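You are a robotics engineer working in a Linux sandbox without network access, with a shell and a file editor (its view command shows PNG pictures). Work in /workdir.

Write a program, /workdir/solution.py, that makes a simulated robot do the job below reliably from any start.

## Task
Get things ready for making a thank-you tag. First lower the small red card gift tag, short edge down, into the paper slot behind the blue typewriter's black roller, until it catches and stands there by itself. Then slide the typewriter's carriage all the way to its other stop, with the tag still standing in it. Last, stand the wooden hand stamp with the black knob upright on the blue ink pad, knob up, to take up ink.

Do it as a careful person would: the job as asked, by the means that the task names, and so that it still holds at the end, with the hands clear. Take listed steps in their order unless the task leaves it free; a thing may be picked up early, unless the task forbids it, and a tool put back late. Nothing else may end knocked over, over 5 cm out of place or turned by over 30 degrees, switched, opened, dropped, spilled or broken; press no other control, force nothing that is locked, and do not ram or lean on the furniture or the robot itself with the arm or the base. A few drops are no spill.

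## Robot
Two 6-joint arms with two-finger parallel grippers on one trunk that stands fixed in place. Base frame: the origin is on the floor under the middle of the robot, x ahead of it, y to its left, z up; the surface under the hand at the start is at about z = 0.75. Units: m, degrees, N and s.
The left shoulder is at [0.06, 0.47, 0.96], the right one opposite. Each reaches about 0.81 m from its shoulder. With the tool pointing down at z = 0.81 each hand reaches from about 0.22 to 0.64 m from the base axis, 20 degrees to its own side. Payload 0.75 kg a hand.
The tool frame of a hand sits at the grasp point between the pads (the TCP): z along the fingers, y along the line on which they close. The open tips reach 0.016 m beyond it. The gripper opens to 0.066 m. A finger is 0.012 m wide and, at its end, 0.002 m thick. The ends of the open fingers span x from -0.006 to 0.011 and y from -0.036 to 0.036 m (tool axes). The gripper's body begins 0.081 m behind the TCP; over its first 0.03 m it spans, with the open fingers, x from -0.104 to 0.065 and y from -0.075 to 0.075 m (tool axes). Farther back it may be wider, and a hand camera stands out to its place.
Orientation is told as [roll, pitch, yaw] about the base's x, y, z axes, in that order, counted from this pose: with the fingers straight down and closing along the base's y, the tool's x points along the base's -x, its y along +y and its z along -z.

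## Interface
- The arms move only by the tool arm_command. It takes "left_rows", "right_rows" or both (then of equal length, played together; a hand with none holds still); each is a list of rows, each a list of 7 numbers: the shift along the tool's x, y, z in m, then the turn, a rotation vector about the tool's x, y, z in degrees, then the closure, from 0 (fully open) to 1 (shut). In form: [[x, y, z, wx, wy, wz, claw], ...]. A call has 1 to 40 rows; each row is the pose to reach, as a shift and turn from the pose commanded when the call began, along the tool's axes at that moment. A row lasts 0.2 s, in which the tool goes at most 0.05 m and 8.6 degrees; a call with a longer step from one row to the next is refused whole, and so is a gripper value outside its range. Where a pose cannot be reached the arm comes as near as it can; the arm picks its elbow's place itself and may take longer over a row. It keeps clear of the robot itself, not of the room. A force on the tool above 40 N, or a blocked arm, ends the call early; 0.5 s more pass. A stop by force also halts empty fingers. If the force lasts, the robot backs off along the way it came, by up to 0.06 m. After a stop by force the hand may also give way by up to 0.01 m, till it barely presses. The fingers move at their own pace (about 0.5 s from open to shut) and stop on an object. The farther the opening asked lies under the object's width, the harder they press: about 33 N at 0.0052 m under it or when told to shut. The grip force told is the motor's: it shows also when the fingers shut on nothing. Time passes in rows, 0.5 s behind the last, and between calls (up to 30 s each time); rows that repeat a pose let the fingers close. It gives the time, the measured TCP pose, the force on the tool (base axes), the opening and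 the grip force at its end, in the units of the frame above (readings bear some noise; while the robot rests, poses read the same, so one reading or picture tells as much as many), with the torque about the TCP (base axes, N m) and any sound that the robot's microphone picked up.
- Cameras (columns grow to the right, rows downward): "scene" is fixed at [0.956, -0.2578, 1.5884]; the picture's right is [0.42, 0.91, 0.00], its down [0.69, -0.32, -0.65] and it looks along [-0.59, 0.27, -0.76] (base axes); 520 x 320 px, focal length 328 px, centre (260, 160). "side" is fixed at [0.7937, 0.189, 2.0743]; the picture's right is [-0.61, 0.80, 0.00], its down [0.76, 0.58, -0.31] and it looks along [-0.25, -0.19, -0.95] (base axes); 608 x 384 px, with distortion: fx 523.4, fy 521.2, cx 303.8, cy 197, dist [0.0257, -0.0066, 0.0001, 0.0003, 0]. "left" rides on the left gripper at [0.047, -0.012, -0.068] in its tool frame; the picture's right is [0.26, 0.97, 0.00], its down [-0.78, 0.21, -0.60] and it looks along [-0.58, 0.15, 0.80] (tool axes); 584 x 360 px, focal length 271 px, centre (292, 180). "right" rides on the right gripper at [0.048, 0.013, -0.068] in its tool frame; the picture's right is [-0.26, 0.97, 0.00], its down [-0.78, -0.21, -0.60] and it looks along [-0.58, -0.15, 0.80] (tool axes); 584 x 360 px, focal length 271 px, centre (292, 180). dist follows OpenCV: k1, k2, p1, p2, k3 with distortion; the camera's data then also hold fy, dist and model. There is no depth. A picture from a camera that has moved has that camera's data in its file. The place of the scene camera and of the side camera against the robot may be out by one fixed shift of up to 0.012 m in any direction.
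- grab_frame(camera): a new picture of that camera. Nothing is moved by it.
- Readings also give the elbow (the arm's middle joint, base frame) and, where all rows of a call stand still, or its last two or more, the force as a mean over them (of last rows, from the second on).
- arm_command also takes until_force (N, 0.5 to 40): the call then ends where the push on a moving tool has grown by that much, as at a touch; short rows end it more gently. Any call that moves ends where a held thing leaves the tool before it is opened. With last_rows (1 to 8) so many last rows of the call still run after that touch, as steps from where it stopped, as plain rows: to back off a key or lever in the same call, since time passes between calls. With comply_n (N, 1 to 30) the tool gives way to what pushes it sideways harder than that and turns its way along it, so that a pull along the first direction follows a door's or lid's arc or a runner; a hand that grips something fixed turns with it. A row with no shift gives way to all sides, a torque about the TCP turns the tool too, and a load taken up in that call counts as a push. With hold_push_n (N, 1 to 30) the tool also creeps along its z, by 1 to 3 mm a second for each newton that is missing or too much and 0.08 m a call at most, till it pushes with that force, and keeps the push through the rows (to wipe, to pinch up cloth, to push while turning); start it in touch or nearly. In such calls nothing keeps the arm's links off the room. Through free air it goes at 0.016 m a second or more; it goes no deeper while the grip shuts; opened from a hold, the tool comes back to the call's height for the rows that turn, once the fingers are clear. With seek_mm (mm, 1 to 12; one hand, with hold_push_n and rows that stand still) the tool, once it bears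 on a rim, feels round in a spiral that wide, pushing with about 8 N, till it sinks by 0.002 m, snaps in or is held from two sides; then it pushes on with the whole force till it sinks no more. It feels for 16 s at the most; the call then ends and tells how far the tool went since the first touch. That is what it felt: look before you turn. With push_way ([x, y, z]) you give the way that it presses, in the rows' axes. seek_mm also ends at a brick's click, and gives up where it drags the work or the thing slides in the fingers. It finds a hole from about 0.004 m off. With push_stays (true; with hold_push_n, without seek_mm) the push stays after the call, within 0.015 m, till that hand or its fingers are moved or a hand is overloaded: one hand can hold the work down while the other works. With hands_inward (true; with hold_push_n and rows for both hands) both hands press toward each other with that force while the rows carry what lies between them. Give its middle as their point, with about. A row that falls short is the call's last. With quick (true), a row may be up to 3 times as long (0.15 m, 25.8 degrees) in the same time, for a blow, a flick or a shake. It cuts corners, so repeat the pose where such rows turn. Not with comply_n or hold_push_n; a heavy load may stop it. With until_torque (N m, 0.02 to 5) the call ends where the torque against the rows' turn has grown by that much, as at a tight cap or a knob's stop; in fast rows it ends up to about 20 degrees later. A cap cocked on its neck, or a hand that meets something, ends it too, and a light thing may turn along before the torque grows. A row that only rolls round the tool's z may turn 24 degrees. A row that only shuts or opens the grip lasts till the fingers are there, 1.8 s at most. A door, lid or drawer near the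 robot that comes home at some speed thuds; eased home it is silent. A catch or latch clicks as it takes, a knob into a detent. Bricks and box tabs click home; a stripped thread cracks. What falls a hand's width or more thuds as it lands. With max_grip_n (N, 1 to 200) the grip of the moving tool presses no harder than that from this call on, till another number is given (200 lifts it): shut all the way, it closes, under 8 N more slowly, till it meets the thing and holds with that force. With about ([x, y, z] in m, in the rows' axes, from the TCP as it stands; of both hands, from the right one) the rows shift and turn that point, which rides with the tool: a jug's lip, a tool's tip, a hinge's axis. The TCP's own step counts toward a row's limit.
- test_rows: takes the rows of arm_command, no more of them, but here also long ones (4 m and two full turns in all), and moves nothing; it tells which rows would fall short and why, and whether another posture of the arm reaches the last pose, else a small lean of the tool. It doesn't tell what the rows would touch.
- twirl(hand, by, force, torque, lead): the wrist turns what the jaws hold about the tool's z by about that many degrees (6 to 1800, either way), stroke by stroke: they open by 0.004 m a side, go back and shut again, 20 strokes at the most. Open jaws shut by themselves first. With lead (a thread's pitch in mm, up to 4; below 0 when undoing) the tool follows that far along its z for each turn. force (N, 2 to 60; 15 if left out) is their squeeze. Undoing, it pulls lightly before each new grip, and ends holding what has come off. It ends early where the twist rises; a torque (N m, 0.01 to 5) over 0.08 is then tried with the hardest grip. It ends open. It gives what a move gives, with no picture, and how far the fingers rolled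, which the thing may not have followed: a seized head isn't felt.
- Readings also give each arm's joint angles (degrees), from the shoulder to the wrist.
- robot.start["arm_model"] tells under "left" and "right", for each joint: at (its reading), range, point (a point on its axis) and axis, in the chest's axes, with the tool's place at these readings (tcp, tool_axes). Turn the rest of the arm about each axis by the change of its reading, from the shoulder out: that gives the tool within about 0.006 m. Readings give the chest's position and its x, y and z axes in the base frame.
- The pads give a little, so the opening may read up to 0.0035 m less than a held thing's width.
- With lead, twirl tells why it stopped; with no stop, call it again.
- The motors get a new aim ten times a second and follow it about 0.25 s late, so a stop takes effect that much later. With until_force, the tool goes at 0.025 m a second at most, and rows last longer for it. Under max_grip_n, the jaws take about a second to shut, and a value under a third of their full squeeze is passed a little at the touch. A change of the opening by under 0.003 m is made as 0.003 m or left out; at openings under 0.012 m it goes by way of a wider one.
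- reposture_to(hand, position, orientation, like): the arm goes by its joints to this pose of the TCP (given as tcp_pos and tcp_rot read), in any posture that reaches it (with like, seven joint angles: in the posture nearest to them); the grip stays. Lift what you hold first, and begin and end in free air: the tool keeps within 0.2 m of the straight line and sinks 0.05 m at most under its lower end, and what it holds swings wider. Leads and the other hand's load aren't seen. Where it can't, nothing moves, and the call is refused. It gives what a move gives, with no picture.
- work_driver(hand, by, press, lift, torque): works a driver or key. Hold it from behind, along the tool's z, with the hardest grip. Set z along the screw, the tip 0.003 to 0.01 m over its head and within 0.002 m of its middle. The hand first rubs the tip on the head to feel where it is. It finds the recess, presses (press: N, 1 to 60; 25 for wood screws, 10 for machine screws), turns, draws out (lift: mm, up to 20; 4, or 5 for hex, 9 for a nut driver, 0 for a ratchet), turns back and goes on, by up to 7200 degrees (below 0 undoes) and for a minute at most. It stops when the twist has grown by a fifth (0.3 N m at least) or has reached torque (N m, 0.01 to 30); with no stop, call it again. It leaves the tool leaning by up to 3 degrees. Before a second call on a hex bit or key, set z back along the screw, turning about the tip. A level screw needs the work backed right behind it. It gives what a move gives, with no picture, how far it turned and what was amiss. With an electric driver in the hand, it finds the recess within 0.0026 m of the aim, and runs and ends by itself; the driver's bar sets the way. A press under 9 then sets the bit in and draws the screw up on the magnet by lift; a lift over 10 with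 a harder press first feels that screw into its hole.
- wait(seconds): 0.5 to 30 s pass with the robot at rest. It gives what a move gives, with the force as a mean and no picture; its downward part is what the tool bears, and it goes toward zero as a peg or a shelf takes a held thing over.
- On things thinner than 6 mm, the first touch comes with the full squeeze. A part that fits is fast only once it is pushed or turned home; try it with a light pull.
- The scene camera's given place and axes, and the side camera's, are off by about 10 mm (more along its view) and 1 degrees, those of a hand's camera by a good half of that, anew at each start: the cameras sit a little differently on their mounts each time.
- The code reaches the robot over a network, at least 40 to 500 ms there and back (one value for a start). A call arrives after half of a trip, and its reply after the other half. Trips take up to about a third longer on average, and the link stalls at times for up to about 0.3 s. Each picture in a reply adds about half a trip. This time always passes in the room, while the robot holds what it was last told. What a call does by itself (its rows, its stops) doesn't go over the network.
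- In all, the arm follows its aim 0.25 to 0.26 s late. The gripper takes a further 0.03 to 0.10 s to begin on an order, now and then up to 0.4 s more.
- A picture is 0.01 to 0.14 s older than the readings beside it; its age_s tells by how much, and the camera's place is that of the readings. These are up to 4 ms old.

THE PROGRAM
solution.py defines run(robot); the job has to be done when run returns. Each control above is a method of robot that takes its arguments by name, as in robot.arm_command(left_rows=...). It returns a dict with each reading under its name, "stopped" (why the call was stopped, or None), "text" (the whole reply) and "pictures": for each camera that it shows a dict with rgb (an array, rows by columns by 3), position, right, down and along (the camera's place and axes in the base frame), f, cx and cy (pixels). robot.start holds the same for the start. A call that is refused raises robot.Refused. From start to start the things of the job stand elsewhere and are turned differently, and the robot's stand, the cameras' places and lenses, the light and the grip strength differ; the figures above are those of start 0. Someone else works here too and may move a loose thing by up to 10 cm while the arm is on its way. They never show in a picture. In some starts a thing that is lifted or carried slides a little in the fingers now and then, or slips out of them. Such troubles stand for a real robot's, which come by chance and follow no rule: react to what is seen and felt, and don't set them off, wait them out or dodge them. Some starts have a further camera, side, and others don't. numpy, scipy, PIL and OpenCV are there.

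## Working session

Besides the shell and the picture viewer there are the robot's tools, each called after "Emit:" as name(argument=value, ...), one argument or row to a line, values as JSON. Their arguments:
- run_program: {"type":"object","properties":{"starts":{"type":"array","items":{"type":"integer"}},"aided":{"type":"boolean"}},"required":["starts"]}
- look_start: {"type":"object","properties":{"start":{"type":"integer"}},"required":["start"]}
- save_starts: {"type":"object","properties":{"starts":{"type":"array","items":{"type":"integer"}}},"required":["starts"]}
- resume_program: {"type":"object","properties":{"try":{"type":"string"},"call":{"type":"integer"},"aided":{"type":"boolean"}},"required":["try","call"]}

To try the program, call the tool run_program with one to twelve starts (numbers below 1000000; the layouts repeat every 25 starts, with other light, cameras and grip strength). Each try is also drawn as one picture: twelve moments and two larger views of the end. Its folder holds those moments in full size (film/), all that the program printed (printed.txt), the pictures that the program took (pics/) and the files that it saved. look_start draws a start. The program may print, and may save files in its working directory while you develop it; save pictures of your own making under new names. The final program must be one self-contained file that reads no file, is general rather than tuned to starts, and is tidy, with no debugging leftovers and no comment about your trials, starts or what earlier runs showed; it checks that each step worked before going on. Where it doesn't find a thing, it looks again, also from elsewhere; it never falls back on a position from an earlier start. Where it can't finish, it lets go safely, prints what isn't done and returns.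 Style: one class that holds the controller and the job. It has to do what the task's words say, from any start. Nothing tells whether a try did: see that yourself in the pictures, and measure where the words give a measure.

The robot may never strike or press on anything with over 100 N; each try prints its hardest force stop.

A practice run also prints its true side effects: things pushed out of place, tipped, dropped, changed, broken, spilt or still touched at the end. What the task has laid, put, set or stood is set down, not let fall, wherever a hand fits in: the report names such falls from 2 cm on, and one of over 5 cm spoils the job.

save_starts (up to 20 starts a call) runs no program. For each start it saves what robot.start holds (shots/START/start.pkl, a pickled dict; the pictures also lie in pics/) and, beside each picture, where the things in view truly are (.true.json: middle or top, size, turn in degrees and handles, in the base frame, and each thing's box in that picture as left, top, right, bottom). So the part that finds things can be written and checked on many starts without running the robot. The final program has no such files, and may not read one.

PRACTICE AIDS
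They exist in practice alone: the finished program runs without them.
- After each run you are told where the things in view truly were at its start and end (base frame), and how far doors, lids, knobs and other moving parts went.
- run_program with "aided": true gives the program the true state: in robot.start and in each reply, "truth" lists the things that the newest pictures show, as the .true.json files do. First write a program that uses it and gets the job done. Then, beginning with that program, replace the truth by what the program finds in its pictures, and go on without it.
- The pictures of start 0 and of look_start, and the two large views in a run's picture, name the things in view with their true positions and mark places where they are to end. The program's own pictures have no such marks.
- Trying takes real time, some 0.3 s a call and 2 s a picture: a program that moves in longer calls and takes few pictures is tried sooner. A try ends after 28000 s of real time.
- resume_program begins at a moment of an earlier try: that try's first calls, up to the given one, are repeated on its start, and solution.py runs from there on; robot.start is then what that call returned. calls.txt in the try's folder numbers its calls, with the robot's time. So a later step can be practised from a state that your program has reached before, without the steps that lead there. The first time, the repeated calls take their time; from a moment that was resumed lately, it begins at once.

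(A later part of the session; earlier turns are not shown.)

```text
truly, at the start (base frame, m): gift tag middle [0.53, -0.28, 0.819], turned -90.0 degrees; typewriter paper slot top [0.486, 0.0, 0.833], turned -90.0 degrees; typewriter carriage middle [0.469, 0.002, 0.846], slid to 0.0 (shut 0.0, open 0.09); thanks stamp middle [0.369, 0.344, 0.784], turned 33.0 degrees; blue ink pad middle [0.467, 0.42, 0.757], turned 83.0 degrees; digit 9 key middle [0.328, -0.068, 0.819], slid to -0.0 (shut 0.0, open 0.009); digit 8 key middle [0.328, -0.045, 0.819], slid to -0.0 (shut 0.0, open 0.009); digit 0 key middle [0.328, -0.09, 0.819], slid to -0.0 (shut 0.0, open 0.009); digit 7 key middle [0.328, -0.023, 0.819], slid to -0.0 (shut 0.0, open 0.009); digit 6 key middle [0.328, 0.0, 0.819], slid to -0.0 (shut 0.0, open 0.009); letter i key middle [0.307, -0.056, 0.81], slid to -0.0 (shut 0.0, open 0.009); letter o key middle [0.307, -0.079, 0.81], slid to -0.0 (shut 0.0, open 0.009); letter u key middle [0.307, -0.034, 0.81], slid to -0.0 (shut 0.0, open 0.009); letter p key middle [0.307, -0.101, 0.81], slid to -0.0 (shut 0.0, open 0.009); digit 5 key middle [0.328, 0.022, 0.819], slid to -0.0 (shut 0.0, open 0.009); letter y key middle [0.307, -0.011, 0.81], slid to -0.0 (shut 0.0, open 0.009)
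truly, at the end (base frame, m): gift tag middle [0.484, 0.084, 0.883], turned -90.0 degrees; typewriter paper slot top [0.486, 0.09, 0.833], turned -90.0 degrees; typewriter carriage middle [0.469, 0.092, 0.846], slid to 0.09 (shut 0.0, open 0.09); thanks stamp middle [0.469, 0.42, 0.799], turned 68.0 degrees; blue ink pad middle [0.467, 0.42, 0.757], turned 83.0 degrees; gum arabic pot middle [0.53, -0.28, 0.784], turned -90.0 degrees; digit 1 key middle [0.328, 0.113, 0.819], slid to -0.0 (shut 0.0, open 0.009); letter p key middle [0.307, -0.101, 0.81], slid to -0.0 (shut 0.0, open 0.009); letter q key middle [0.307, 0.101, 0.81], slid to -0.0 (shut 0.0, open 0.009); digit 0 key middle [0.328, -0.09, 0.819], slid to -0.0 (shut 0.0, open 0.009); digit 2 key middle [0.328, 0.09, 0.819], slid to -0.0 (shut 0.0, open 0.009); letter l key middle [0.286, -0.09, 0.801], slid to -0.0 (shut 0.0, open 0.009); letter a key middle [0.286, 0.09, 0.801], slid to -0.0 (shut 0.0, open 0.009); letter o key middle [0.307, -0.079, 0.81], slid to -0.0 (shut 0.0, open 0.009); letter w key middle [0.307, 0.079, 0.81], slid to -0.0 (shut 0.0, open 0.009); digit 9 key middle [0.328, -0.067, 0.819], slid to -0.0 (shut 0.0, open 0.009)
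truly, parts that move: typewriter carriage slides from 0 (shut) to 90 (open) mm: 0 at the start, 0 to 90 on the way, 90 at the end; digit 9 key slides from 0 (shut) to 9 (open) mm: -0 at the start, -0 to -0 on the way, -0 at the end; digit 8 key slides from 0 (shut) to 9 (open) mm: -0 at the start, -0 to -0 on the way, -0 at the end; digit 0 key slides from 0 (shut) to 9 (open) mm: -0 at the start, -0 to -0 on the way, -0 at the end; digit 7 key slides from 0 (shut) to 9 (open) mm: -0 at the start, -0 to -0 on the way, -0 at the end; digit 6 key slides from 0 (shut) to 9 (open) mm: -0 at the start, -0 to -0 on the way, -0 at the end; letter i key slides from 0 (shut) to 9 (open) mm: -0 at the start, -0 to -0 on the way, -0 at the end; letter o key slides from 0 (shut) to 9 (open) mm: -0 at the start, -0 to -0 on the way, -0 at the end
The job is done.

start 89: the program ran to its end; ended at 228 s after 132 calls; force stops 0; side effects: none; picture: runs/060_start89/film.png
truly, at the start (base frame, m): gift tag middle [0.53, -0.33, 0.819], turned -90.0 degrees; typewriter paper slot top [0.486, -0.05, 0.833], turned -90.0 degrees; typewriter carriage middle [0.469, -0.048, 0.846], slid to 0.0 (shut 0.0, open 0.09); thanks stamp middle [0.348, 0.216, 0.784], turned 167.0 degrees; blue ink pad middle [0.468, 0.322, 0.757], turned -93.0 degrees; digit 7 key middle [0.328, -0.072, 0.819], slid to -0.0 (shut 0.0, open 0.009); digit 6 key middle [0.328, -0.05, 0.819], slid to -0.0 (shut 0.0, open 0.009); digit 8 key middle [0.328, -0.095, 0.819], slid to -0.0 (shut 0.0, open 0.009); digit 5 key middle [0.328, -0.027, 0.819], slid to -0.0 (shut 0.0, open 0.009); digit 9 key middle [0.328, -0.117, 0.819], slid to -0.0 (shut 0.0, open 0.009); letter y key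 middle [0.307, -0.061, 0.81], slid to -0.0 (shut 0.0, open 0.009); letter u key middle [0.307, -0.084, 0.81], slid to -0.0 (shut 0.0, open 0.009); digit 4 key middle [0.328, -0.005, 0.819], slid to -0.0 (shut 0.0, open 0.009); letter t key middle [0.307, -0.039, 0.81], slid to -0.0 (shut 0.0, open 0.009); digit 1 key middle [0.328, 0.063, 0.819], slid to -0.0 (shut 0.0, open 0.009); digit 0 key middle [0.328, -0.14, 0.819], slid to -0.0 (shut 0.0, open 0.009)
truly, at the end (base frame, m): gift tag middle [0.482, 0.036, 0.883], turned -90.0 degrees; typewriter paper slot top [0.486, 0.04, 0.833], turned -90.0 degrees; typewriter carriage middle [0.469, 0.042, 0.846], slid to 0.09 (shut 0.0, open 0.09); thanks stamp middle [0.469, 0.324, 0.799], turned -107.0 degrees; blue ink pad middle [0.468, 0.322, 0.757], turned -93.0 degrees; gum arabic pot middle [0.53, -0.33, 0.784], turned -90.0 degrees; digit 0 key middle [0.328, -0.14, 0.819], slid to -0.0 (shut 0.0, open 0.009); letter p key middle [0.307, -0.151, 0.81], slid to -0.0 (shut 0.0, open 0.009); letter o key middle [0.307, -0.129, 0.81], slid to -0.0 (shut 0.0, open 0.009); digit 9 key middle [0.328, -0.117, 0.819], slid to -0.0 (shut 0.0, open 0.009); letter l key middle [0.286, -0.14, 0.801], slid to -0.0 (shut 0.0, open 0.009); letter i key middle [0.307, -0.106, 0.81], slid to -0.0 (shut 0.0, open 0.009); letter k key middle [0.286, -0.117, 0.801], slid to -0.0 (shut 0.0, open 0.009); digit 8 key middle [0.328, -0.095, 0.819], slid to -0.0 (shut 0.0, open 0.009); letter j key middle [0.286, -0.095, 0.801], slid to -0.0 (shut 0.0, open 0.009); letter u key middle [0.307, -0.084, 0.81], slid to -0.0 (shut 0.0, open 0.009)
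truly, parts that move: typewriter carriage slides from 0 (shut) to 90 (open) mm: 0 at the start, 0 to 90 on the way, 90 at the end; digit 7 key slides from 0 (shut) to 9 (open) mm: -0 at the start, -0 to -0 on the way, -0 at the end; digit 6 key slides from 0 (shut) to 9 (open) mm: -0 at the start, -0 to -0 on the way, -0 at the end; digit 8 key slides from 0 (shut) to 9 (open) mm: -0 at the start, -0 to -0 on the way, -0 at the end; digit 5 key slides from 0 (shut) to 9 (open) mm: -0 at the start, -0 to -0 on the way, -0 at the end; digit 9 key slides from 0 (shut) to 9 (open) mm: -0 at the start, -0 to -0 on the way, -0 at the end; letter y key slides from 0 (shut) to 9 (open) mm: -0 at the start, -0 to -0 on the way, -0 at the end; letter u key slides from 0 (shut) to 9 (open) mm: -0 at the start, -0 to -0 on the way, -0 at the end
The job is done.

start 90: the program ran to its end; ended at 249 s after 119 calls; force stops 0; side effects: none; picture: runs/060_start90/film.png
truly, at the start (base frame, m): gift tag middle [0.53, -0.38, 0.819], turned -90.0 degrees; typewriter paper slot top [0.486, -0.1, 0.833], turned -90.0 degrees; typewriter carriage middle [0.469, -0.098, 0.846], slid to 0.0 (shut 0.0, open 0.09); thanks stamp middle [0.399, 0.128, 0.784], turned -46.0 degrees; blue ink pad middle [0.459, 0.344, 0.757], turned -80.0 degrees; digit 5 key middle [0.328, -0.078, 0.819], slid to -0.0 (shut 0.0, open 0.009); digit 6 key middle [0.328, -0.1, 0.819], slid to -0.0 (shut 0.0, open 0.009); digit 4 key middle [0.328, -0.055, 0.819], slid to -0.0 (shut 0.0, open 0.009); digit 7 key middle [0.328, -0.123, 0.819], slid to -0.0 (shut 0.0, open 0.009); digit 3 key middle [0.328, -0.033, 0.819], slid to -0.0 (shut 0.0, open 0.009); letter t key middle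 [0.307, -0.089, 0.81], slid to -0.0 (shut 0.0, open 0.009); letter r key middle [0.307, -0.066, 0.81], slid to -0.0 (shut 0.0, open 0.009); letter y key middle [0.307, -0.111, 0.81], slid to -0.0 (shut 0.0, open 0.009); digit 8 key middle [0.328, -0.145, 0.819], slid to -0.0 (shut 0.0, open 0.009); letter e key middle [0.307, -0.044, 0.81], slid to -0.0 (shut 0.0, open 0.009); digit 1 key middle [0.328, 0.012, 0.819], slid to -0.0 (shut 0.0, open 0.009)
truly, at the end (base frame, m): gift tag middle [0.483, -0.012, 0.883], turned -90.0 degrees; typewriter paper slot top [0.486, -0.01, 0.833], turned -90.0 degrees; typewriter carriage middle [0.469, -0.008, 0.846], slid to 0.09 (shut 0.0, open 0.09); thanks stamp middle [0.462, 0.344, 0.799], turned -65.0 degrees; blue ink pad middle [0.459, 0.344, 0.757], turned -80.0 degrees; gum arabic pot middle [0.53, -0.38, 0.784], turned -90.0 degrees; digit 0 key middle [0.328, -0.19, 0.819], slid to -0.0 (shut 0.0, open 0.009); letter p key middle [0.307, -0.201, 0.81], slid to -0.0 (shut 0.0, open 0.009); digit 9 key middle [0.328, -0.168, 0.819], slid to -0.0 (shut 0.0, open 0.009); letter o key middle [0.307, -0.179, 0.81], slid to -0.0 (shut 0.0, open 0.009); letter l key middle [0.286, -0.19, 0.801], slid to -0.0 (shut 0.0, open 0.009); letter i key middle [0.307, -0.156, 0.81], slid to -0.0 (shut 0.0, open 0.009); digit 8 key middle [0.328, -0.145, 0.819], slid to -0.0 (shut 0.0, open 0.009); letter k key middle [0.286, -0.168, 0.801], slid to -0.0 (shut 0.0, open 0.009); letter u key middle [0.307, -0.134, 0.81], slid to -0.0 (shut 0.0, open 0.009); letter j key middle [0.286, -0.145, 0.801], slid to -0.0 (shut 0.0, open 0.009)
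truly, parts that move: typewriter carriage slides from 0 (shut) to 90 (open) mm: 0 at the start, 0 to 90 on the way, 90 at the end; digit 5 key slides from 0 (shut) to 9 (open) mm: -0 at the start, -0 to -0 on the way, -0 at the end; digit 6 key slides from 0 (shut) to 9 (open) mm: -0 at the start, -0 to -0 on the way, -0 at the end; digit 4 key slides from 0 (shut) to 9 (open) mm: -0 at the start, -0 to -0 on the way, -0 at the end; digit 7 key slides from 0 (shut) to 9 (open) mm: -0 at the start, -0 to -0 on the way, -0 at the end; digit 3 key slides from 0 (shut) to 9 (open) mm: -0 at the start, -0 to -0 on the way, -0 at the end; letter t key slides from 0 (shut) to 9 (open) mm: -0 at the start, -0 to -0 on the way, -0 at the end; letter r key slides from 0 (shut) to 9 (open) mm: -0 at the start, -0 to -0 on the way, -0 at the end
The job is done.

start 91: the program ran to its end; ended at 259 s after 132 calls; force stops 1, the hardest at 40 N; side effects: none; picture: runs/060_start91/film.png
truly, at the start (base frame, m): gift tag middle [0.53, -0.28, 0.819], turned -90.0 degrees; typewriter paper slot top [0.486, 0.0, 0.833], turned -90.0 degrees; typewriter carriage middle [0.469, 0.002, 0.846], slid to 0.0 (shut 0.0, open 0.09); thanks stamp middle [0.354, 0.318, 0.784], turned -176.0 degrees; blue ink pad middle [0.543, 0.318, 0.757], turned 10.0 degrees; digit 8 key middle [0.328, -0.045, 0.819], slid to -0.0 (shut 0.0, open 0.009); digit 9 key middle [0.328, -0.068, 0.819], slid to -0.0 (shut 0.0, open 0.009); digit 7 key middle [0.328, -0.023, 0.819], slid to -0.0 (shut 0.0, open 0.009); digit 0 key middle [0.328, -0.09, 0.819], slid to -0.0 (shut 0.0, open 0.009); digit 6 key middle [0.328, 0.0, 0.819], slid to -0.0 (shut 0.0, open 0.009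); letter i key middle [0.307, -0.056, 0.81], slid to -0.0 (shut 0.0, open 0.009); letter u key middle [0.307, -0.034, 0.81], slid to -0.0 (shut 0.0, open 0.009); letter o key middle [0.307, -0.079, 0.81], slid to -0.0 (shut 0.0, open 0.009); letter y key middle [0.307, -0.011, 0.81], slid to -0.0 (shut 0.0, open 0.009); digit 5 key middle [0.328, 0.022, 0.819], slid to -0.0 (shut 0.0, open 0.009); letter p key middle [0.307, -0.101, 0.81], slid to -0.0 (shut 0.0, open 0.009)
truly, at the end (base frame, m): gift tag middle [0.483, 0.085, 0.883], turned -90.0 degrees; typewriter paper slot top [0.486, 0.09, 0.833], turned -90.0 degrees; typewriter carriage middle [0.469, 0.092, 0.846], slid to 0.09 (shut 0.0, open 0.09); thanks stamp middle [0.544, 0.317, 0.799], turned -155.0 degrees; blue ink pad middle [0.543, 0.318, 0.757], turned 10.0 degrees; gum arabic pot middle [0.53, -0.28, 0.784], turned -90.0 degrees; digit 1 key middle [0.328, 0.112, 0.819], slid to -0.0 (shut 0.0, open 0.009); letter p key middle [0.307, -0.101, 0.81], slid to -0.0 (shut 0.0, open 0.009); digit 0 key middle [0.328, -0.09, 0.819], slid to -0.0 (shut 0.0, open 0.009); letter q key middle [0.307, 0.101, 0.81], slid to -0.0 (shut 0.0, open 0.009); digit 2 key middle [0.328, 0.09, 0.819], slid to -0.0 (shut 0.0, open 0.009); letter l key middle [0.286, -0.09, 0.801], slid to -0.0 (shut 0.0, open 0.009); letter o key middle [0.307, -0.079, 0.81], slid to -0.0 (shut 0.0, open 0.009); digit 9 key middle [0.328, -0.068, 0.819], slid to -0.0 (shut 0.0, open 0.009); letter a key middle [0.286, 0.09, 0.801], slid to -0.0 (shut 0.0, open 0.009); letter w key middle [0.307, 0.079, 0.81], slid to -0.0 (shut 0.0, open 0.009)
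truly, parts that move: typewriter carriage slides from 0 (shut) to 90 (open) mm: 0 at the start, 0 to 90 on the way, 90 at the end; digit 8 key slides from 0 (shut) to 9 (open) mm: -0 at the start, -0 to -0 on the way, -0 at the end; digit 9 key slides from 0 (shut) to 9 (open) mm: -0 at the start, -0 to -0 on the way, -0 at the end; digit 7 key slides from 0 (shut) to 9 (open) mm: -0 at the start, -0 to -0 on the way, -0 at the end; digit 0 key slides from 0 (shut) to 9 (open) mm: -0 at the start, -0 to -0 on the way, -0 at the end; digit 6 key slides from 0 (shut) to 9 (open) mm: -0 at the start, -0 to -0 on the way, -0 at the end; letter i key slides from 0 (shut) to 9 (open) mm: -0 at the start, -0 to -0 on the way, -0 at the end; letter u key slides from 0 (shut) to 9 (open) mm: -0 at the start, -0 to -0 on the way, -0 at the end
The job is done.

start 92: the program ran to its end; ended at 207 s after 128 calls; force stops 1, the hardest at 40 N; side effects: none; picture: runs/060_start92/film.png
truly, at the start (base frame, m): gift tag middle [0.53, -0.33, 0.819], turned -90.0 degrees; typewriter paper slot top [0.486, -0.05, 0.833], turned -90.0 degrees; typewriter carriage middle [0.469, -0.048, 0.846], slid to 0.0 (shut 0.0, open 0.09); thanks stamp middle [0.375, 0.166, 0.784], turned -95.0 degrees; blue ink pad middle [0.542, 0.346, 0.757], turned -76.0 degrees; digit 9 key middle [0.328, -0.117, 0.819], slid to -0.0 (shut 0.0, open 0.009); digit 0 key middle [0.328, -0.14, 0.819], slid to -0.0 (shut 0.0, open 0.009); digit 8 key middle [0.328, -0.095, 0.819], slid to -0.0 (shut 0.0, open 0.009); digit 7 key middle [0.328, -0.072, 0.819], slid to -0.0 (shut 0.0, open 0.009); letter o key middle [0.307, -0.129, 0.81], slid to -0.0 (shut 0.0, open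 0.009); digit 6 key middle [0.328, -0.05, 0.819], slid to -0.0 (shut 0.0, open 0.009); letter i key middle [0.307, -0.106, 0.81], slid to -0.0 (shut 0.0, open 0.009); letter p key middle [0.307, -0.151, 0.81], slid to -0.0 (shut 0.0, open 0.009); letter u key middle [0.307, -0.084, 0.81], slid to -0.0 (shut 0.0, open 0.009); letter y key middle [0.307, -0.061, 0.81], slid to -0.0 (shut 0.0, open 0.009); digit 5 key middle [0.328, -0.027, 0.819], slid to -0.0 (shut 0.0, open 0.009)
truly, at the end (base frame, m): gift tag middle [0.484, 0.038, 0.883], turned -90.0 degrees; typewriter paper slot top [0.486, 0.04, 0.833], turned -90.0 degrees; typewriter carriage middle [0.469, 0.042, 0.846], slid to 0.09 (shut 0.0, open 0.09); thanks stamp middle [0.547, 0.344, 0.799], turned -61.0 degrees; blue ink pad middle [0.542, 0.346, 0.757], turned -76.0 degrees; gum arabic pot middle [0.53, -0.33, 0.784], turned -90.0 degrees; letter p key middle [0.307, -0.151, 0.81], slid to -0.0 (shut 0.0, open 0.009); digit 0 key middle [0.328, -0.14, 0.819], slid to -0.0 (shut 0.0, open 0.009); letter o key middle [0.307, -0.129, 0.81], slid to -0.0 (shut 0.0, open 0.009); digit 9 key middle [0.328, -0.117, 0.819], slid to -0.0 (shut 0.0, open 0.009); letter l key middle [0.286, -0.14, 0.801], slid to -0.0 (shut 0.0, open 0.009); letter i key middle [0.307, -0.106, 0.81], slid to -0.0 (shut 0.0, open 0.009); letter k key middle [0.286, -0.117, 0.801], slid to -0.0 (shut 0.0, open 0.009); digit 8 key middle [0.328, -0.095, 0.819], slid to -0.0 (shut 0.0, open 0.009); letter j key middle [0.286, -0.095, 0.801], slid to -0.0 (shut 0.0, open 0.009); letter u key middle [0.307, -0.084, 0.81], slid to -0.0 (shut 0.0, open 0.009)
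truly, parts that move: typewriter carriage slides from 0 (shut) to 90 (open) mm: 0 at the start, 0 to 90 on the way, 90 at the end; digit 9 key slides from 0 (shut) to 9 (open) mm: -0 at the start, -0 to -0 on the way, -0 at the end; digit 0 key slides from 0 (shut) to 9 (open) mm: -0 at the start, -0 to -0 on the way, -0 at the end; digit 8 key slides from 0 (shut) to 9 (open) mm: -0 at the start, -0 to -0 on the way, -0 at the end; digit 7 key slides from 0 (shut) to 9 (open) mm: -0 at the start, -0 to -0 on the way, -0 at the end; letter o key slides from 0 (shut) to 9 (open) mm: -0 at the start, -0 to -0 on the way, -0 at the end; digit 6 key slides from 0 (shut) to 9 (open) mm: -0 at the start, -0 to -0 on the way, -0 at the end; letter i key slides from 0 (shut) to 9 (open) mm: -0 at the start, -0 to -0 on the way, -0 at the end
The job is done.

start 93: the program ran to its end; ended at 222 s after 132 calls; force stops 5, the hardest at 40 N; side effects: none; picture: runs/060_start93/film.png
truly, at the start (base frame, m): gift tag middle [0.58, -0.33, 0.819], turned -90.0 degrees; typewriter paper slot top [0.536, -0.05, 0.833], turned -90.0 degrees; typewriter carriage middle [0.519, -0.048, 0.846], slid to 0.0 (shut 0.0, open 0.09); thanks stamp middle [0.265, 0.32, 0.784], turned 28.0 degrees; blue ink pad middle [0.634, 0.372, 0.757], turned -144.0 degrees; digit 7 key middle [0.378, -0.072, 0.819], slid to -0.0 (shut 0.0, open 0.009); digit 6 key middle [0.378, -0.05, 0.819], slid to -0.0 (shut 0.0, open 0.009); letter y key middle [0.357, -0.061, 0.81], slid to -0.0 (shut 0.0, open 0.009); digit 8 key middle [0.378, -0.095, 0.819], slid to -0.0 (shut 0.0, open 0.009); letter u key middle [0.357, -0.084, 0.81], slid to -0.0 (shut 0.0, open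 0.009); digit 5 key middle [0.378, -0.027, 0.819], slid to -0.0 (shut 0.0, open 0.009); letter t key middle [0.357, -0.039, 0.81], slid to -0.0 (shut 0.0, open 0.009); letter i key middle [0.357, -0.106, 0.81], slid to -0.0 (shut 0.0, open 0.009); letter h key middle [0.336, -0.072, 0.801], slid to -0.0 (shut 0.0, open 0.009); digit 9 key middle [0.378, -0.117, 0.819], slid to -0.0 (shut 0.0, open 0.009); letter g key middle [0.336, -0.05, 0.801], slid to -0.0 (shut 0.0, open 0.009)
truly, at the end (base frame, m): gift tag middle [0.533, 0.038, 0.883], turned -90.0 degrees; typewriter paper slot top [0.536, 0.04, 0.833], turned -90.0 degrees; typewriter carriage middle [0.519, 0.042, 0.846], slid to 0.09 (shut 0.0, open 0.09); thanks stamp middle [0.636, 0.374, 0.799], turned -159.0 degrees; blue ink pad middle [0.634, 0.372, 0.757], turned -144.0 degrees; gum arabic pot middle [0.58, -0.33, 0.784], turned -90.0 degrees; letter p key middle [0.357, -0.151, 0.81], slid to -0.0 (shut 0.0, open 0.009); digit 0 key middle [0.378, -0.14, 0.819], slid to -0.0 (shut 0.0, open 0.009); letter l key middle [0.336, -0.14, 0.801], slid to -0.0 (shut 0.0, open 0.009); letter o key middle [0.357, -0.129, 0.81], slid to -0.0 (shut 0.0, open 0.009); digit 9 key middle [0.378, -0.117, 0.819], slid to -0.0 (shut 0.0, open 0.009); letter k key middle [0.336, -0.117, 0.801], slid to -0.0 (shut 0.0, open 0.009); letter i key middle [0.357, -0.106, 0.81], slid to -0.0 (shut 0.0, open 0.009); digit 8 key middle [0.378, -0.095, 0.819], slid to -0.0 (shut 0.0, open 0.009); letter m key middle [0.315, -0.106, 0.792], slid to -0.0 (shut 0.0, open 0.009); letter j key middle [0.336, -0.095, 0.801], slid to -0.0 (shut 0.0, open 0.009)
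truly, parts that move: typewriter carriage slides from 0 (shut) to 90 (open) mm: 0 at the start, 0 to 90 on the way, 90 at the end; digit 7 key slides from 0 (shut) to 9 (open) mm: -0 at the start, -0 to -0 on the way, -0 at the end; digit 6 key slides from 0 (shut) to 9 (open) mm: -0 at the start, -0 to -0 on the way, -0 at the end; letter y key slides from 0 (shut) to 9 (open) mm: -0 at the start, -0 to -0 on the way, -0 at the end; digit 8 key slides from 0 (shut) to 9 (open) mm: -0 at the start, -0 to -0 on the way, -0 at the end; letter u key slides from 0 (shut) to 9 (open) mm: -0 at the start, -0 to -0 on the way, -0 at the end; digit 5 key slides from 0 (shut) to 9 (open) mm: -0 at the start, -0 to -0 on the way, -0 at the end; letter t key slides from 0 (shut) to 9 (open) mm: -0 at the start, -0 to -0 on the way, -0 at the end
The job is done.

start 94: the program ran to its end; ended at 237 s after 128 calls; force stops 1, the hardest at 40 N; side effects: none; picture: runs/060_start94/film.png
truly, at the start (base frame, m): gift tag middle [0.53, -0.33, 0.819], turned -90.0 degrees; typewriter paper slot top [0.486, -0.05, 0.833], turned -90.0 degrees; typewriter carriage middle [0.469, -0.048, 0.846], slid to 0.0 (shut 0.0, open 0.09); thanks stamp middle [0.307, 0.198, 0.784], turned -110.0 degrees; blue ink pad middle [0.453, 0.222, 0.757], turned -36.0 degrees; digit 8 key middle [0.328, -0.095, 0.819], slid to -0.0 (shut 0.0, open 0.009); digit 9 key middle [0.328, -0.117, 0.819], slid to -0.0 (shut 0.0, open 0.009); digit 7 key middle [0.328, -0.072, 0.819], slid to -0.0 (shut 0.0, open 0.009); digit 0 key middle [0.328, -0.14, 0.819], slid to -0.0 (shut 0.0, open 0.009); digit 6 key middle [0.328, -0.05, 0.819], slid to -0.0 (shut 0.0, open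 0.009); letter i key middle [0.307, -0.106, 0.81], slid to -0.0 (shut 0.0, open 0.009); letter u key middle [0.307, -0.084, 0.81], slid to -0.0 (shut 0.0, open 0.009); letter o key middle [0.307, -0.129, 0.81], slid to -0.0 (shut 0.0, open 0.009); letter y key middle [0.307, -0.061, 0.81], slid to -0.0 (shut 0.0, open 0.009); digit 5 key middle [0.328, -0.027, 0.819], slid to -0.0 (shut 0.0, open 0.009); letter p key middle [0.307, -0.151, 0.81], slid to -0.0 (shut 0.0, open 0.009)
truly, at the end (base frame, m): gift tag middle [0.484, 0.036, 0.883], turned -90.0 degrees; typewriter paper slot top [0.486, 0.04, 0.833], turned -90.0 degrees; typewriter carriage middle [0.469, 0.042, 0.846], slid to 0.0899 (shut 0.0, open 0.09); thanks stamp middle [0.461, 0.231, 0.799], turned -36.0 degrees; blue ink pad middle [0.453, 0.222, 0.757], turned -36.0 degrees; gum arabic pot middle [0.53, -0.33, 0.784], turned -90.0 degrees; digit 0 key middle [0.328, -0.14, 0.819], slid to -0.0 (shut 0.0, open 0.009); letter p key middle [0.307, -0.151, 0.81], slid to -0.0 (shut 0.0, open 0.009); letter o key middle [0.307, -0.129, 0.81], slid to -0.0 (shut 0.0, open 0.009); digit 9 key middle [0.328, -0.117, 0.819], slid to -0.0 (shut 0.0, open 0.009); letter l key middle [0.286, -0.14, 0.801], slid to -0.0 (shut 0.0, open 0.009); letter i key middle [0.307, -0.106, 0.81], slid to -0.0 (shut 0.0, open 0.009); letter k key middle [0.286, -0.117, 0.801], slid to -0.0 (shut 0.0, open 0.009); digit 8 key middle [0.328, -0.095, 0.819], slid to -0.0 (shut 0.0, open 0.009); letter j key middle [0.286, -0.095, 0.801], slid to -0.0 (shut 0.0, open 0.009); letter u key middle [0.307, -0.084, 0.81], slid to -0.0 (shut 0.0, open 0.009)
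truly, parts that move: typewriter carriage slides from 0 (shut) to 90 (open) mm: 0 at the start, 0 to 90 on the way, 89.9 at the end; digit 8 key slides from 0 (shut) to 9 (open) mm: -0 at the start, -0 to -0 on the way, -0 at the end; digit 9 key slides from 0 (shut) to 9 (open) mm: -0 at the start, -0 to -0 on the way, -0 at the end; digit 7 key slides from 0 (shut) to 9 (open) mm: -0 at the start, -0 to -0 on the way, -0 at the end; digit 0 key slides from 0 (shut) to 9 (open) mm: -0 at the start, -0 to -0 on the way, -0 at the end; digit 6 key slides from 0 (shut) to 9 (open) mm: -0 at the start, -0 to -0 on the way, -0 at the end; letter i key slides from 0 (shut) to 9 (open) mm: -0 at the start, -0 to -0 on the way, -0 at the end; letter u key slides from 0 (shut) to 9 (open) mm: -0 at the start, -0 to -0 on the way, -0 at the end
The job is done.

start 95: the program ran to its end; ended at 217 s after 133 calls; force stops 1, the hardest at 40 N; side effects: none; picture: runs/060_start95/film.png
truly, at the start (base frame, m): gift tag middle [0.53, -0.33, 0.819], turned -90.0 degrees; typewriter paper slot top [0.486, -0.05, 0.833], turned -90.0 degrees; typewriter carriage middle [0.469, -0.048, 0.846], slid to 0.0 (shut 0.0, open 0.09); thanks stamp middle [0.384, 0.33, 0.784], turned -3.0 degrees; blue ink pad middle [0.407, 0.162, 0.757], turned -12.0 degrees; digit 8 key middle [0.328, -0.095, 0.819], slid to -0.0 (shut 0.0, open 0.009); digit 7 key middle [0.328, -0.073, 0.819], slid to -0.0 (shut 0.0, open 0.009); digit 9 key middle [0.328, -0.118, 0.819], slid to -0.0 (shut 0.0, open 0.009); digit 6 key middle [0.328, -0.05, 0.819], slid to -0.0 (shut 0.0, open 0.009); digit 0 key middle [0.328, -0.14, 0.819], slid to -0.0 (shut 0.0, open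 0.009); letter u key middle [0.307, -0.084, 0.81], slid to -0.0 (shut 0.0, open 0.009); digit 5 key middle [0.328, -0.028, 0.819], slid to -0.0 (shut 0.0, open 0.009); letter i key middle [0.307, -0.106, 0.81], slid to -0.0 (shut 0.0, open 0.009); letter y key middle [0.307, -0.061, 0.81], slid to -0.0 (shut 0.0, open 0.009); letter o key middle [0.307, -0.129, 0.81], slid to -0.0 (shut 0.0, open 0.009); letter t key middle [0.307, -0.039, 0.81], slid to -0.0 (shut 0.0, open 0.009)
truly, at the end (base frame, m): gift tag middle [0.484, 0.034, 0.883], turned -90.0 degrees; typewriter paper slot top [0.486, 0.04, 0.833], turned -90.0 degrees; typewriter carriage middle [0.469, 0.042, 0.846], slid to 0.09 (shut 0.0, open 0.09); thanks stamp middle [0.398, 0.176, 0.799], turned -12.0 degrees; blue ink pad middle [0.407, 0.162, 0.757], turned -12.0 degrees; gum arabic pot middle [0.53, -0.33, 0.784], turned -90.0 degrees; letter p key middle [0.307, -0.151, 0.81], slid to -0.0 (shut 0.0, open 0.009); digit 0 key middle [0.328, -0.14, 0.819], slid to -0.0 (shut 0.0, open 0.009); letter o key middle [0.307, -0.129, 0.81], slid to -0.0 (shut 0.0, open 0.009); letter l key middle [0.286, -0.14, 0.801], slid to -0.0 (shut 0.0, open 0.009); digit 9 key middle [0.328, -0.117, 0.819], slid to -0.0 (shut 0.0, open 0.009); letter i key middle [0.307, -0.106, 0.81], slid to -0.0 (shut 0.0, open 0.009); letter k key middle [0.286, -0.117, 0.801], slid to -0.0 (shut 0.0, open 0.009); digit 8 key middle [0.328, -0.095, 0.819], slid to -0.0 (shut 0.0, open 0.009); letter j key middle [0.286, -0.095, 0.801], slid to -0.0 (shut 0.0, open 0.009); letter u key middle [0.307, -0.084, 0.81], slid to -0.0 (shut 0.0, open 0.009)
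truly, parts that move: typewriter carriage slides from 0 (shut) to 90 (open) mm: 0 at the start, 0 to 90 on the way, 90 at the end; digit 8 key slides from 0 (shut) to 9 (open) mm: -0 at the start, -0 to -0 on the way, -0 at the end; digit 7 key slides from 0 (shut) to 9 (open) mm: -0 at the start, -0 to -0 on the way, -0 at the end; digit 9 key slides from 0 (shut) to 9 (open) mm: -0 at the start, -0 to -0 on the way, -0 at the end; digit 6 key slides from 0 (shut) to 9 (open) mm: -0 at the start, -0 to -0 on the way, -0 at the end; digit 0 key slides from 0 (shut) to 9 (open) mm: -0 at the start, -0 to -0 on the way, -0 at the end; letter u key slides from 0 (shut) to 9 (open) mm: -0 at the start, -0 to -0 on the way, -0 at the end; digit 5 key slides from 0 (shut) to 9 (open) mm: -0 at the start, -0 to -0 on the way, -0 at the end
The job is done.

start 96: the program ran to its end; ended at 244 s after 131 calls; force stops 1, the hardest at 40 N; side effects: none; picture: runs/060_start96/film.png
truly, at the start (base frame, m): gift tag middle [0.58, -0.33, 0.819], turned -90.0 degrees; typewriter paper slot top [0.536, -0.05, 0.833], turned -90.0 degrees; typewriter carriage middle [0.519, -0.048, 0.846], slid to 0.0 (shut 0.0, open 0.09); thanks stamp middle [0.265, 0.232, 0.784], turned 60.0 degrees; blue ink pad middle [0.589, 0.373, 0.757], turned 28.0 degrees; digit 7 key middle [0.378, -0.072, 0.819], slid to -0.0 (shut 0.0, open 0.009); digit 6 key middle [0.378, -0.05, 0.819], slid to -0.0 (shut 0.0, open 0.009); digit 8 key middle [0.378, -0.095, 0.819], slid to -0.0 (shut 0.0, open 0.009); digit 5 key middle [0.378, -0.027, 0.819], slid to -0.0 (shut 0.0, open 0.009); digit 9 key middle [0.378, -0.117, 0.819], slid to -0.0 (shut 0.0, open 0.009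); letter y key middle [0.357, -0.061, 0.81], slid to -0.0 (shut 0.0, open 0.009); letter u key middle [0.357, -0.084, 0.81], slid to -0.0 (shut 0.0, open 0.009); letter t key middle [0.357, -0.039, 0.81], slid to -0.0 (shut 0.0, open 0.009); letter i key middle [0.357, -0.106, 0.81], slid to -0.0 (shut 0.0, open 0.009); digit 4 key middle [0.378, -0.005, 0.819], slid to -0.0 (shut 0.0, open 0.009); digit 0 key middle [0.378, -0.14, 0.819], slid to -0.0 (shut 0.0, open 0.009)
truly, at the end (base frame, m): gift tag middle [0.539, 0.034, 0.883], turned -90.0 degrees; typewriter paper slot top [0.536, 0.04, 0.833], turned -90.0 degrees; typewriter carriage middle [0.519, 0.042, 0.846], slid to 0.09 (shut 0.0, open 0.09); thanks stamp middle [0.59, 0.373, 0.799], turned -167.0 degrees; blue ink pad middle [0.589, 0.373, 0.757], turned 28.0 degrees; gum arabic pot middle [0.58, -0.33, 0.784], turned -90.0 degrees; letter p key middle [0.357, -0.151, 0.81], slid to -0.0 (shut 0.0, open 0.009); digit 0 key middle [0.378, -0.14, 0.819], slid to -0.0 (shut 0.0, open 0.009); letter l key middle [0.336, -0.14, 0.801], slid to -0.0 (shut 0.0, open 0.009); letter o key middle [0.357, -0.129, 0.81], slid to -0.0 (shut 0.0, open 0.009); digit 9 key middle [0.378, -0.117, 0.819], slid to -0.0 (shut 0.0, open 0.009); letter k key middle [0.336, -0.117, 0.801], slid to -0.0 (shut 0.0, open 0.009); letter i key middle [0.357, -0.106, 0.81], slid to -0.0 (shut 0.0, open 0.009); digit 8 key middle [0.378, -0.095, 0.819], slid to -0.0 (shut 0.0, open 0.009); letter m key middle [0.315, -0.106, 0.792], slid to -0.0 (shut 0.0, open 0.009); letter j key middle [0.336, -0.095, 0.801], slid to -0.0 (shut 0.0, open 0.009)
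truly, parts that move: typewriter carriage slides from 0 (shut) to 90 (open) mm: 0 at the start, 0 to 90 on the way, 90 at the end; digit 7 key slides from 0 (shut) to 9 (open) mm: -0 at the start, -0 to -0 on the way, -0 at the end; digit 6 key slides from 0 (shut) to 9 (open) mm: -0 at the start, -0 to -0 on the way, -0 at the end; digit 8 key slides from 0 (shut) to 9 (open) mm: -0 at the start, -0 to -0 on the way, -0 at the end; digit 5 key slides from 0 (shut) to 9 (open) mm: -0 at the start, -0 to -0 on the way, -0 at the end; digit 9 key slides from 0 (shut) to 9 (open) mm: -0 at the start, -0 to -0 on the way, -0 at the end; letter y key slides from 0 (shut) to 9 (open) mm: -0 at the start, -0 to -0 on the way, -0 at the end; letter u key slides from 0 (shut) to 9 (open) mm: -0 at the start, -0 to -0 on the way, -0 at the end
The job is done.
```

```bash
cd /workdir && cat dev/hauls.py | head -40; python3 dev/hauls.py 060 2>&1 | head -150
```

```text
import sys,glob,re
rows=[]
for run in sorted(sum([glob.glob('/workdir/runs/'+p+'*') for p in sys.argv[1:]],[])):
    try: L=open(run+'/log.txt').read().split('\n')
    except: continue
    s=int(run.split('start')[1]); out=[]
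    for l in L:
        if l.startswith('r haul'):
            p=l.split('|'); e=p[1].split()[1:4]; F=p[4].split()[1:4]; lag=p[3].split()[1]
            out.append(('STOP' if 'stopped' in l else f'{F[0]},{F[1]},{F[2]}')+f'({float(e[1]):.0f})')
    if out: rows.append((s%25,s,run.split('/')[-1][:3],' '.join(out[:7])))
for r in sorted(rows): print(*r)
10 85 060 -2,-11,2(4) 1,-11,4(3) 2,-10,3(2) 2,-15,6(1) STOP(-3)
11 86 060 0,-8,1(2) 7,-4,1(4) 11,-6,2(3) 4,-12,4(-0) 2,-15,6(-3)
12 87 060 -5,-15,5(-1) 0,-15,2(-2) 7,-12,4(-1) 2,-13,4(-1) -2,-20,8(-4)
13 88 060 -6,-18,6(-3) 0,-18,9(-3) 6,-15,6(-2) STOP(-3) STOP(-6)
14 89 060 2,-9,3(2) 5,-10,5(1) 4,-9,5(2) -0,-12,6(0) 1,-18,8(-3)
15 90 060 -3,-12,1(2) -1,-12,4(0) -2,-12,4(2) 0,-13,4(0) -10,-19,4(-3)
16 91 060 2,-14,6(-2) 5,-16,6(-3) 6,-15,6(-1) 5,-14,6(-2) 4,-15,8(-3) STOP(-6)
17 92 060 -0,-12,1(2) 7,-9,1(2) 10,-8,-0(2) 3,-14,3(-0) STOP(-4)
18 93 060 -6,-19,4(-5) -1,-18,6(-4) -5,-21,6(-4) STOP(-12) STOP(-16) STOP(-15) STOP(-10)
19 94 060 -4,-20,8(-3) -2,-18,9(-4) -1,-19,9(-4) 5,-15,9(-4) -1,-21,11(-6) STOP(-9)
20 95 060 -4,-18,5(-3) -3,-18,5(-3) -4,-19,7(-2) -1,-16,6(-3) 1,-15,4(-3) STOP(-6)
21 96 060 -10,-12,2(5) 3,-11,2(2) 4,-11,3(3) -1,-16,6(-0) STOP(-3)
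```

```bash
cd /workdir && grep -l Setback runs/*/printed.txt | while read f; do echo "$f: $(grep Setback $f | sort | uniq -c | tr '\n' ';')"; done; ls runs | wc -l
```

```text
runs/023_start17/printed.txt:       1 [insert_tag pic 29] Setback: the tag does not stand in the slot.;      1 [insert_tag pic 32] Setback: the tag does not stand in the slot.;      1 [insert_tag pic 35] Setback: the tag does not stand in the slot.;      1 [insert_tag pic 38] Setback: the tag does not stand in the slot.;      1 [insert_tag pic 41] Setback: the tag does not stand in the slot.;      1 [insert_tag pic 44] Setback: the tag does not stand in the slot.;
runs/023_start20/printed.txt:       1 [slide_carriage pic 33] Setback: the tag does not stand in the slot.;      1 [slide_carriage pic 36] Setback: the tag does not stand in the slot.;      1 [slide_carriage pic 39] Setback: the tag does not stand in the slot.;      1 [slide_carriage pic 42] Setback: the tag does not stand in the slot.;      1 [slide_carriage pic 45] Setback: the tag does not stand in the slot.;      1 [slide_carriage pic 48] Setback: the tag does not stand in the slot.;
runs/023_start7/printed.txt:       1 [ink_stamp pic 41] Setback: the stamp is not where it was.;      1 [ink_stamp pic 51] Setback: the pad is not where it was.;      1 [ink_stamp pic 56] Setback: the pad is not where it was.;      1 [ink_stamp pic 61] Setback: the pad is not where it was.;      1 [ink_stamp pic 66] Setback: the pad is not where it was.;
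runs/024_start18/printed.txt:       1 [slide_carriage pic 33] Setback: the carriage is short of its stop.;
runs/024_start21/printed.txt:       1 [survey pic 13] Setback: the left camera does not show the fingers.;      1 [survey pic 22] Setback: the typewriter is nowhere to be seen.;      1 [survey pic 27] Setback: the left camera does not show the fingers.;      1 [survey pic 32] Setback: the left camera does not show the fingers.;      1 [survey pic 3] Setback: the left camera does not show the fingers.;      1 [survey pic 8] Setback: the left camera does not show the fingers.;
runs/024_start22/printed.txt:       1 [survey pic 10] Setback: the left camera does not show the fingers.;      1 [survey pic 15] Setback: the left camera does not show the fingers.;      1 [survey pic 20] Setback: the left camera does not show the fingers.;      1 [survey pic 25] Setback: the left camera does not show the fingers.;      1 [survey pic 30] Setback: the left camera does not show the fingers.;      1 [survey pic 5] Setback: the right camera does not show the fingers.;
runs/024_start32/printed.txt:       1 [survey pic 10] Setback: the right camera does not show the fingers.;      1 [survey pic 16] Setback: the right camera does not show the fingers.;      1 [survey pic 22] Setback: the right camera does not show the fingers.;      1 [survey pic 28] Setback: the right camera does not show the fingers.;      1 [survey pic 34] Setback: the right camera does not show the fingers.;      1 [survey pic 4] Setback: the right camera does not show the fingers.;
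runs/024_start45/printed.txt:       1 [insert_tag pic 28] Setback: the typewriter does not show where it was.;      1 [insert_tag pic 31] Setback: the typewriter does not show where it was.;      1 [insert_tag pic 34] Setback: the typewriter does not show where it was.;      1 [insert_tag pic 37] Setback: the typewriter does not show where it was.;      1 [insert_tag pic 40] Setback: the typewriter does not show where it was.;      1 [insert_tag pic 43] Setback: the typewriter does not show where it was.;
runs/026_start43/printed.txt:       1 [insert_tag pic 28] Setback: the tag does not go straight into the slot.;
runs/027_start36/printed.txt:       1 [ink_stamp pic 39] Setback: there is no clear way to the pad with the stamp held like this.;
runs/028_start39/printed.txt:       6 Setback: the typewriter does not show where it was.;
runs/028_start40/printed.txt:       6 Setback: the typewriter does not show where it was.;
runs/029_start39/printed.txt:       1 [slide_carriage pic 35] Setback: the typewriter does not show where it was.;      1 [slide_carriage pic 39] Setback: the typewriter does not show where it was.;      1 [slide_carriage pic 45] Setback: the typewriter does not show where it was.;      1 [slide_carriage pic 51] Setback: the typewriter does not show where it was.;      1 [slide_carriage pic 57] Setback: the typewriter does not show where it was.;      1 [slide_carriage pic 63] Setback: the typewriter does not show where it was.;
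runs/029_start40/printed.txt:       1 [slide_carriage pic 35] Setback: the typewriter does not show where it was.;      1 [slide_carriage pic 39] Setback: the typewriter does not show where it was.;      1 [slide_carriage pic 45] Setback: the typewriter does not show where it was.;      1 [slide_carriage pic 51] Setback: the typewriter does not show where it was.;      1 [slide_carriage pic 57] Setback: the typewriter does not show where it was.;      1 [slide_carriage pic 63] Setback: the typewriter does not show where it was.;
runs/030_start50/printed.txt:       1 [slide_carriage pic 34] Setback: the typewriter does not show where it was.;
runs/048_start50/printed.txt:       1 [ink_stamp pic 10] Setback: the left hand was stopped: None.;      1 [ink_stamp pic 16] Setback: the left hand was stopped: None.;      1 [ink_stamp pic 26] Setback: the left hand was stopped: None.;      1 [ink_stamp pic 36] Setback: the left hand was stopped: None.;      1 [ink_stamp pic 46] Setback: the left hand was stopped: None.;      1 [ink_stamp pic 56] Setback: the left hand was stopped: None.;      1 [slide_carriage pic 0] Setback: the hand has left the line of the carriage.;
runs/051_start50/printed.txt:       1 [slide_carriage pic 0] Setback: the hand has left the line of the carriage.;      1 [slide_carriage pic 16] Setback: the carriage is short of its stop.;      1 [slide_carriage pic 26] Setback: the carriage is short of its stop.;      1 [slide_carriage pic 36] Setback: the carriage is short of its stop.;      1 [slide_carriage pic 46] Setback: the carriage is short of its stop.;      1 [slide_carriage pic 6] Setback: the carriage is short of its stop.;
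runs/052_start50/printed.txt:       1 [slide_carriage pic 0] Setback: the hand has left the line of the carriage.;
runs/053_start50/printed.txt:       1 [slide_carriage pic 0] Setback: the hand has left the line of the carriage.;
runs/054_start50/printed.txt:       1 [slide_carriage pic 0] Setback: the hand has left the line of the carriage.;
runs/055_start50/printed.txt:       1 [slide_carriage pic 0] Setback: the hand has left the line of the carriage.;
runs/056_start50/printed.txt:       1 [slide_carriage pic 0] Setback: the hand has left the line of the carriage.;
runs/058_start81/printed.txt:       1 corrupt pad 0.084 60; [ink_stamp pic 52] Setback: the pad is not where it was.;      1 corrupt stamp 0.04 67; [ink_stamp pic 42] Setback: the stamp is not where it was.;      1 corrupt tag 0.042 299; corrupt typewriter 0.058 7; [insert_tag pic 15] Setback: the typewriter does not show where it was.;
runs/058_start82/printed.txt:       1 corrupt pad 0.042 121; [ink_stamp pic 62] Setback: the stamp does not stand upright on the pad.;      1 corrupt stamp 0.075 71; [ink_stamp pic 48] Setback: the stamp is not where it was.;      1 corrupt tag 0.035 249; [insert_tag pic 10] Setback: the tag is not where it was.;      1 corrupt typewriter 0.027 284; [insert_tag pic 19] Setback: the typewriter does not show where it was.;
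runs/058_start83/printed.txt:       1 corrupt pad 0.053 127; [ink_stamp pic 54] Setback: the pad is not where it was.;      1 corrupt stamp 0.058 65; [take_stamp_early pic 40] Setback: the stamp is not where it was.;      1 corrupt tag 0.035 366; corrupt typewriter 0.06 120; [insert_tag pic 15] Setback: the typewriter does not show where it was.;
runs/058_start84/printed.txt:       1 corrupt pad 0.082 22; [ink_stamp pic 56] Setback: the pad is not where it was.;      1 corrupt stamp 0.065 84; [take_stamp_early pic 42] Setback: the stamp is not where it was.;      1 corrupt tag 0.063 246; [insert_tag pic 10] Setback: the tag is not where it was.;      1 corrupt typewriter 0.027 303; [insert_tag pic 19] Setback: the typewriter does not show where it was.;
runs/059_start100007/printed.txt:       1 corrupt pad 0.036 73; [ink_stamp pic 58] Setback: the pad is not where it was.;      1 corrupt stamp 0.054 132; [ink_stamp pic 48] Setback: the stamp is not where it was.;      1 corrupt tag 0.05 295; [insert_tag pic 10] Setback: the tag is not where it was.;      1 corrupt typewriter 0.05 222; [insert_tag pic 19] Setback: the typewriter does not show where it was.;
runs/059_start82/printed.txt:       1 corrupt pad 0.042 121; [ink_stamp pic 58] Setback: the pad is not where it was.;      1 corrupt stamp 0.075 71; [ink_stamp pic 48] Setback: the stamp is not where it was.;      1 corrupt tag 0.035 249; [insert_tag pic 10] Setback: the tag is not where it was.;      1 corrupt typewriter 0.027 284; [insert_tag pic 19] Setback: the typewriter does not show where it was.;
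166
```

```bash
cd /workdir && grep -n -B3 -A3 "^r haul" runs/060_start93/log.txt | cut -c1-330 | head -80
```

```text
156-   fit  carriage   0.90 travel 0.2 | q   0.3   0.1  -0.2   0.7  -1.7   1.9 | h  -0.2  -0.4   1.1  -0.1   0.5  -0.1
157-r glide   518  -201   857 | e  -0.2  -1.3  -1.1 0.4 | q    16    33    93    55    50    64 | lag -0.39  0.30  0.01  0.05  0.29 -0.51 | F     5    -0     5  t 115 
158-r grip 0 0.0255 19.8 F     4     1     6 
159:r haul   518  -179   853 | e   0.5  -4.8  -0.6 0.9 | q    19    34    91    54    48    67 | lag -2.90  0.35  0.86 -1.35 -0.49  0.07 | F    -6   -19     4 M -0.02 -0.46 -0.58 t 121 
160:r haul   518  -155   853 | e   0.2  -4.5  -0.5 1.0 | q    22    36    89    53    47    71 | lag -2.82  0.36  0.73 -1.81 -0.34  0.49 | F    -1   -18     6 M -0.24 -0.10 -0.16 t 126 
161:r haul   518  -131   853 | e   0.3  -4.5  -0.5 1.0 | q    24    37    85    51    46    74 | lag -2.87  0.52  0.45 -2.05  0.09  0.70 | F    -5   -21     6 M -0.21 -0.31 -0.37 t 130 
162-   TEXT ['stopped in row 12 (right hand): the force on the tool passed its limit at 40 N (the readings are from after the stop); the commanded pose is now the measured one']
163:r haul   517  -107   853 | e   0.4 -12.0  -0.7 1.2 | q    26    39    83    50    46    77 | lag  0.00  0.00  0.00  0.00  0.00  0.00 | F     1     2     0 M -0.17 -0.47 -0.43 t 133 stopped in row 12 (right hand): the force on the tool passed its limit
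164-   TEXT ['stopped in row 9 (right hand): the force on the tool passed its limit at 40 N (the readings are from after the stop); the commanded pose is now the measured one']
165:r haul   517   -99   853 | e   0.1 -16.5  -0.6 1.8 | q    27    39    82    49    46    79 | lag  0.00  0.00  0.00  0.00  0.00  0.00 | F     8     5    -1 M -0.13 -0.52 -0.48 t 135 stopped in row 9 (right hand): the force on the tool passed its limit 
166-   TEXT ['stopped in row 8 (right hand): the force on the tool passed its limit at 40 N (the readings are from after the stop); the commanded pose is now the measured one']
167:r haul   517   -99   853 | e   0.4 -15.0  -0.2 2.3 | q    27    39    82    48    46    80 | lag  0.00  0.00  0.00  0.00  0.00  0.00 | F    -1     2    -1 M -0.14 -0.55 -0.44 t 137 stopped in row 8 (right hand): the force on the tool passed its limit 
168-   TEXT ['stopped in row 10 (right hand): the force on the tool passed its limit at 40 N (the readings are from after the stop); the commanded pose is now the measured one']
169:r haul   517   -99   853 | e   0.3 -10.0  -0.6 2.0 | q    27    39    82    48    45    80 | lag  0.00  0.00  0.00  0.00  0.00  0.00 | F    -0     2    -1 M -0.05 -0.51 -0.44 t 140 stopped in row 10 (right hand): the force on the tool passed its limit
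170-   TEXT ['stopped in row 8 (right hand): the force on the tool passed its limit at 40 N (the readings are from after the stop); the commanded pose is now the measured one']
171:r haul   517   -96   853 | e   0.4 -12.9  -0.5 2.9 | q    28    39    81    47    46    81 | lag  0.00  0.00  0.00  0.00  0.00  0.00 | F    -3    -1     1 M -0.10 -0.61 -0.51 t 142 stopped in row 8 (right hand): the force on the tool passed its limit 
172-r relax   518  -109   852 | e  -0.1  -0.1   0.0 0.2 | q    28    39    81    46    46    82 | lag  0.03  1.50  0.34 -0.49 -0.09  0.21 | F     2    -1    -8  t 143 
173-r grip 0.035 0.0354 0.1 F    -2    -1    -7 
174-r glide   519  -129   904 | e   0.8   0.9  12.5 1.4 | q    26    32    82    43    51    85 | lag  0.23  1.45  0.05  0.45 -0.72 -0.44 | F    18    10    -5  t 146 
```

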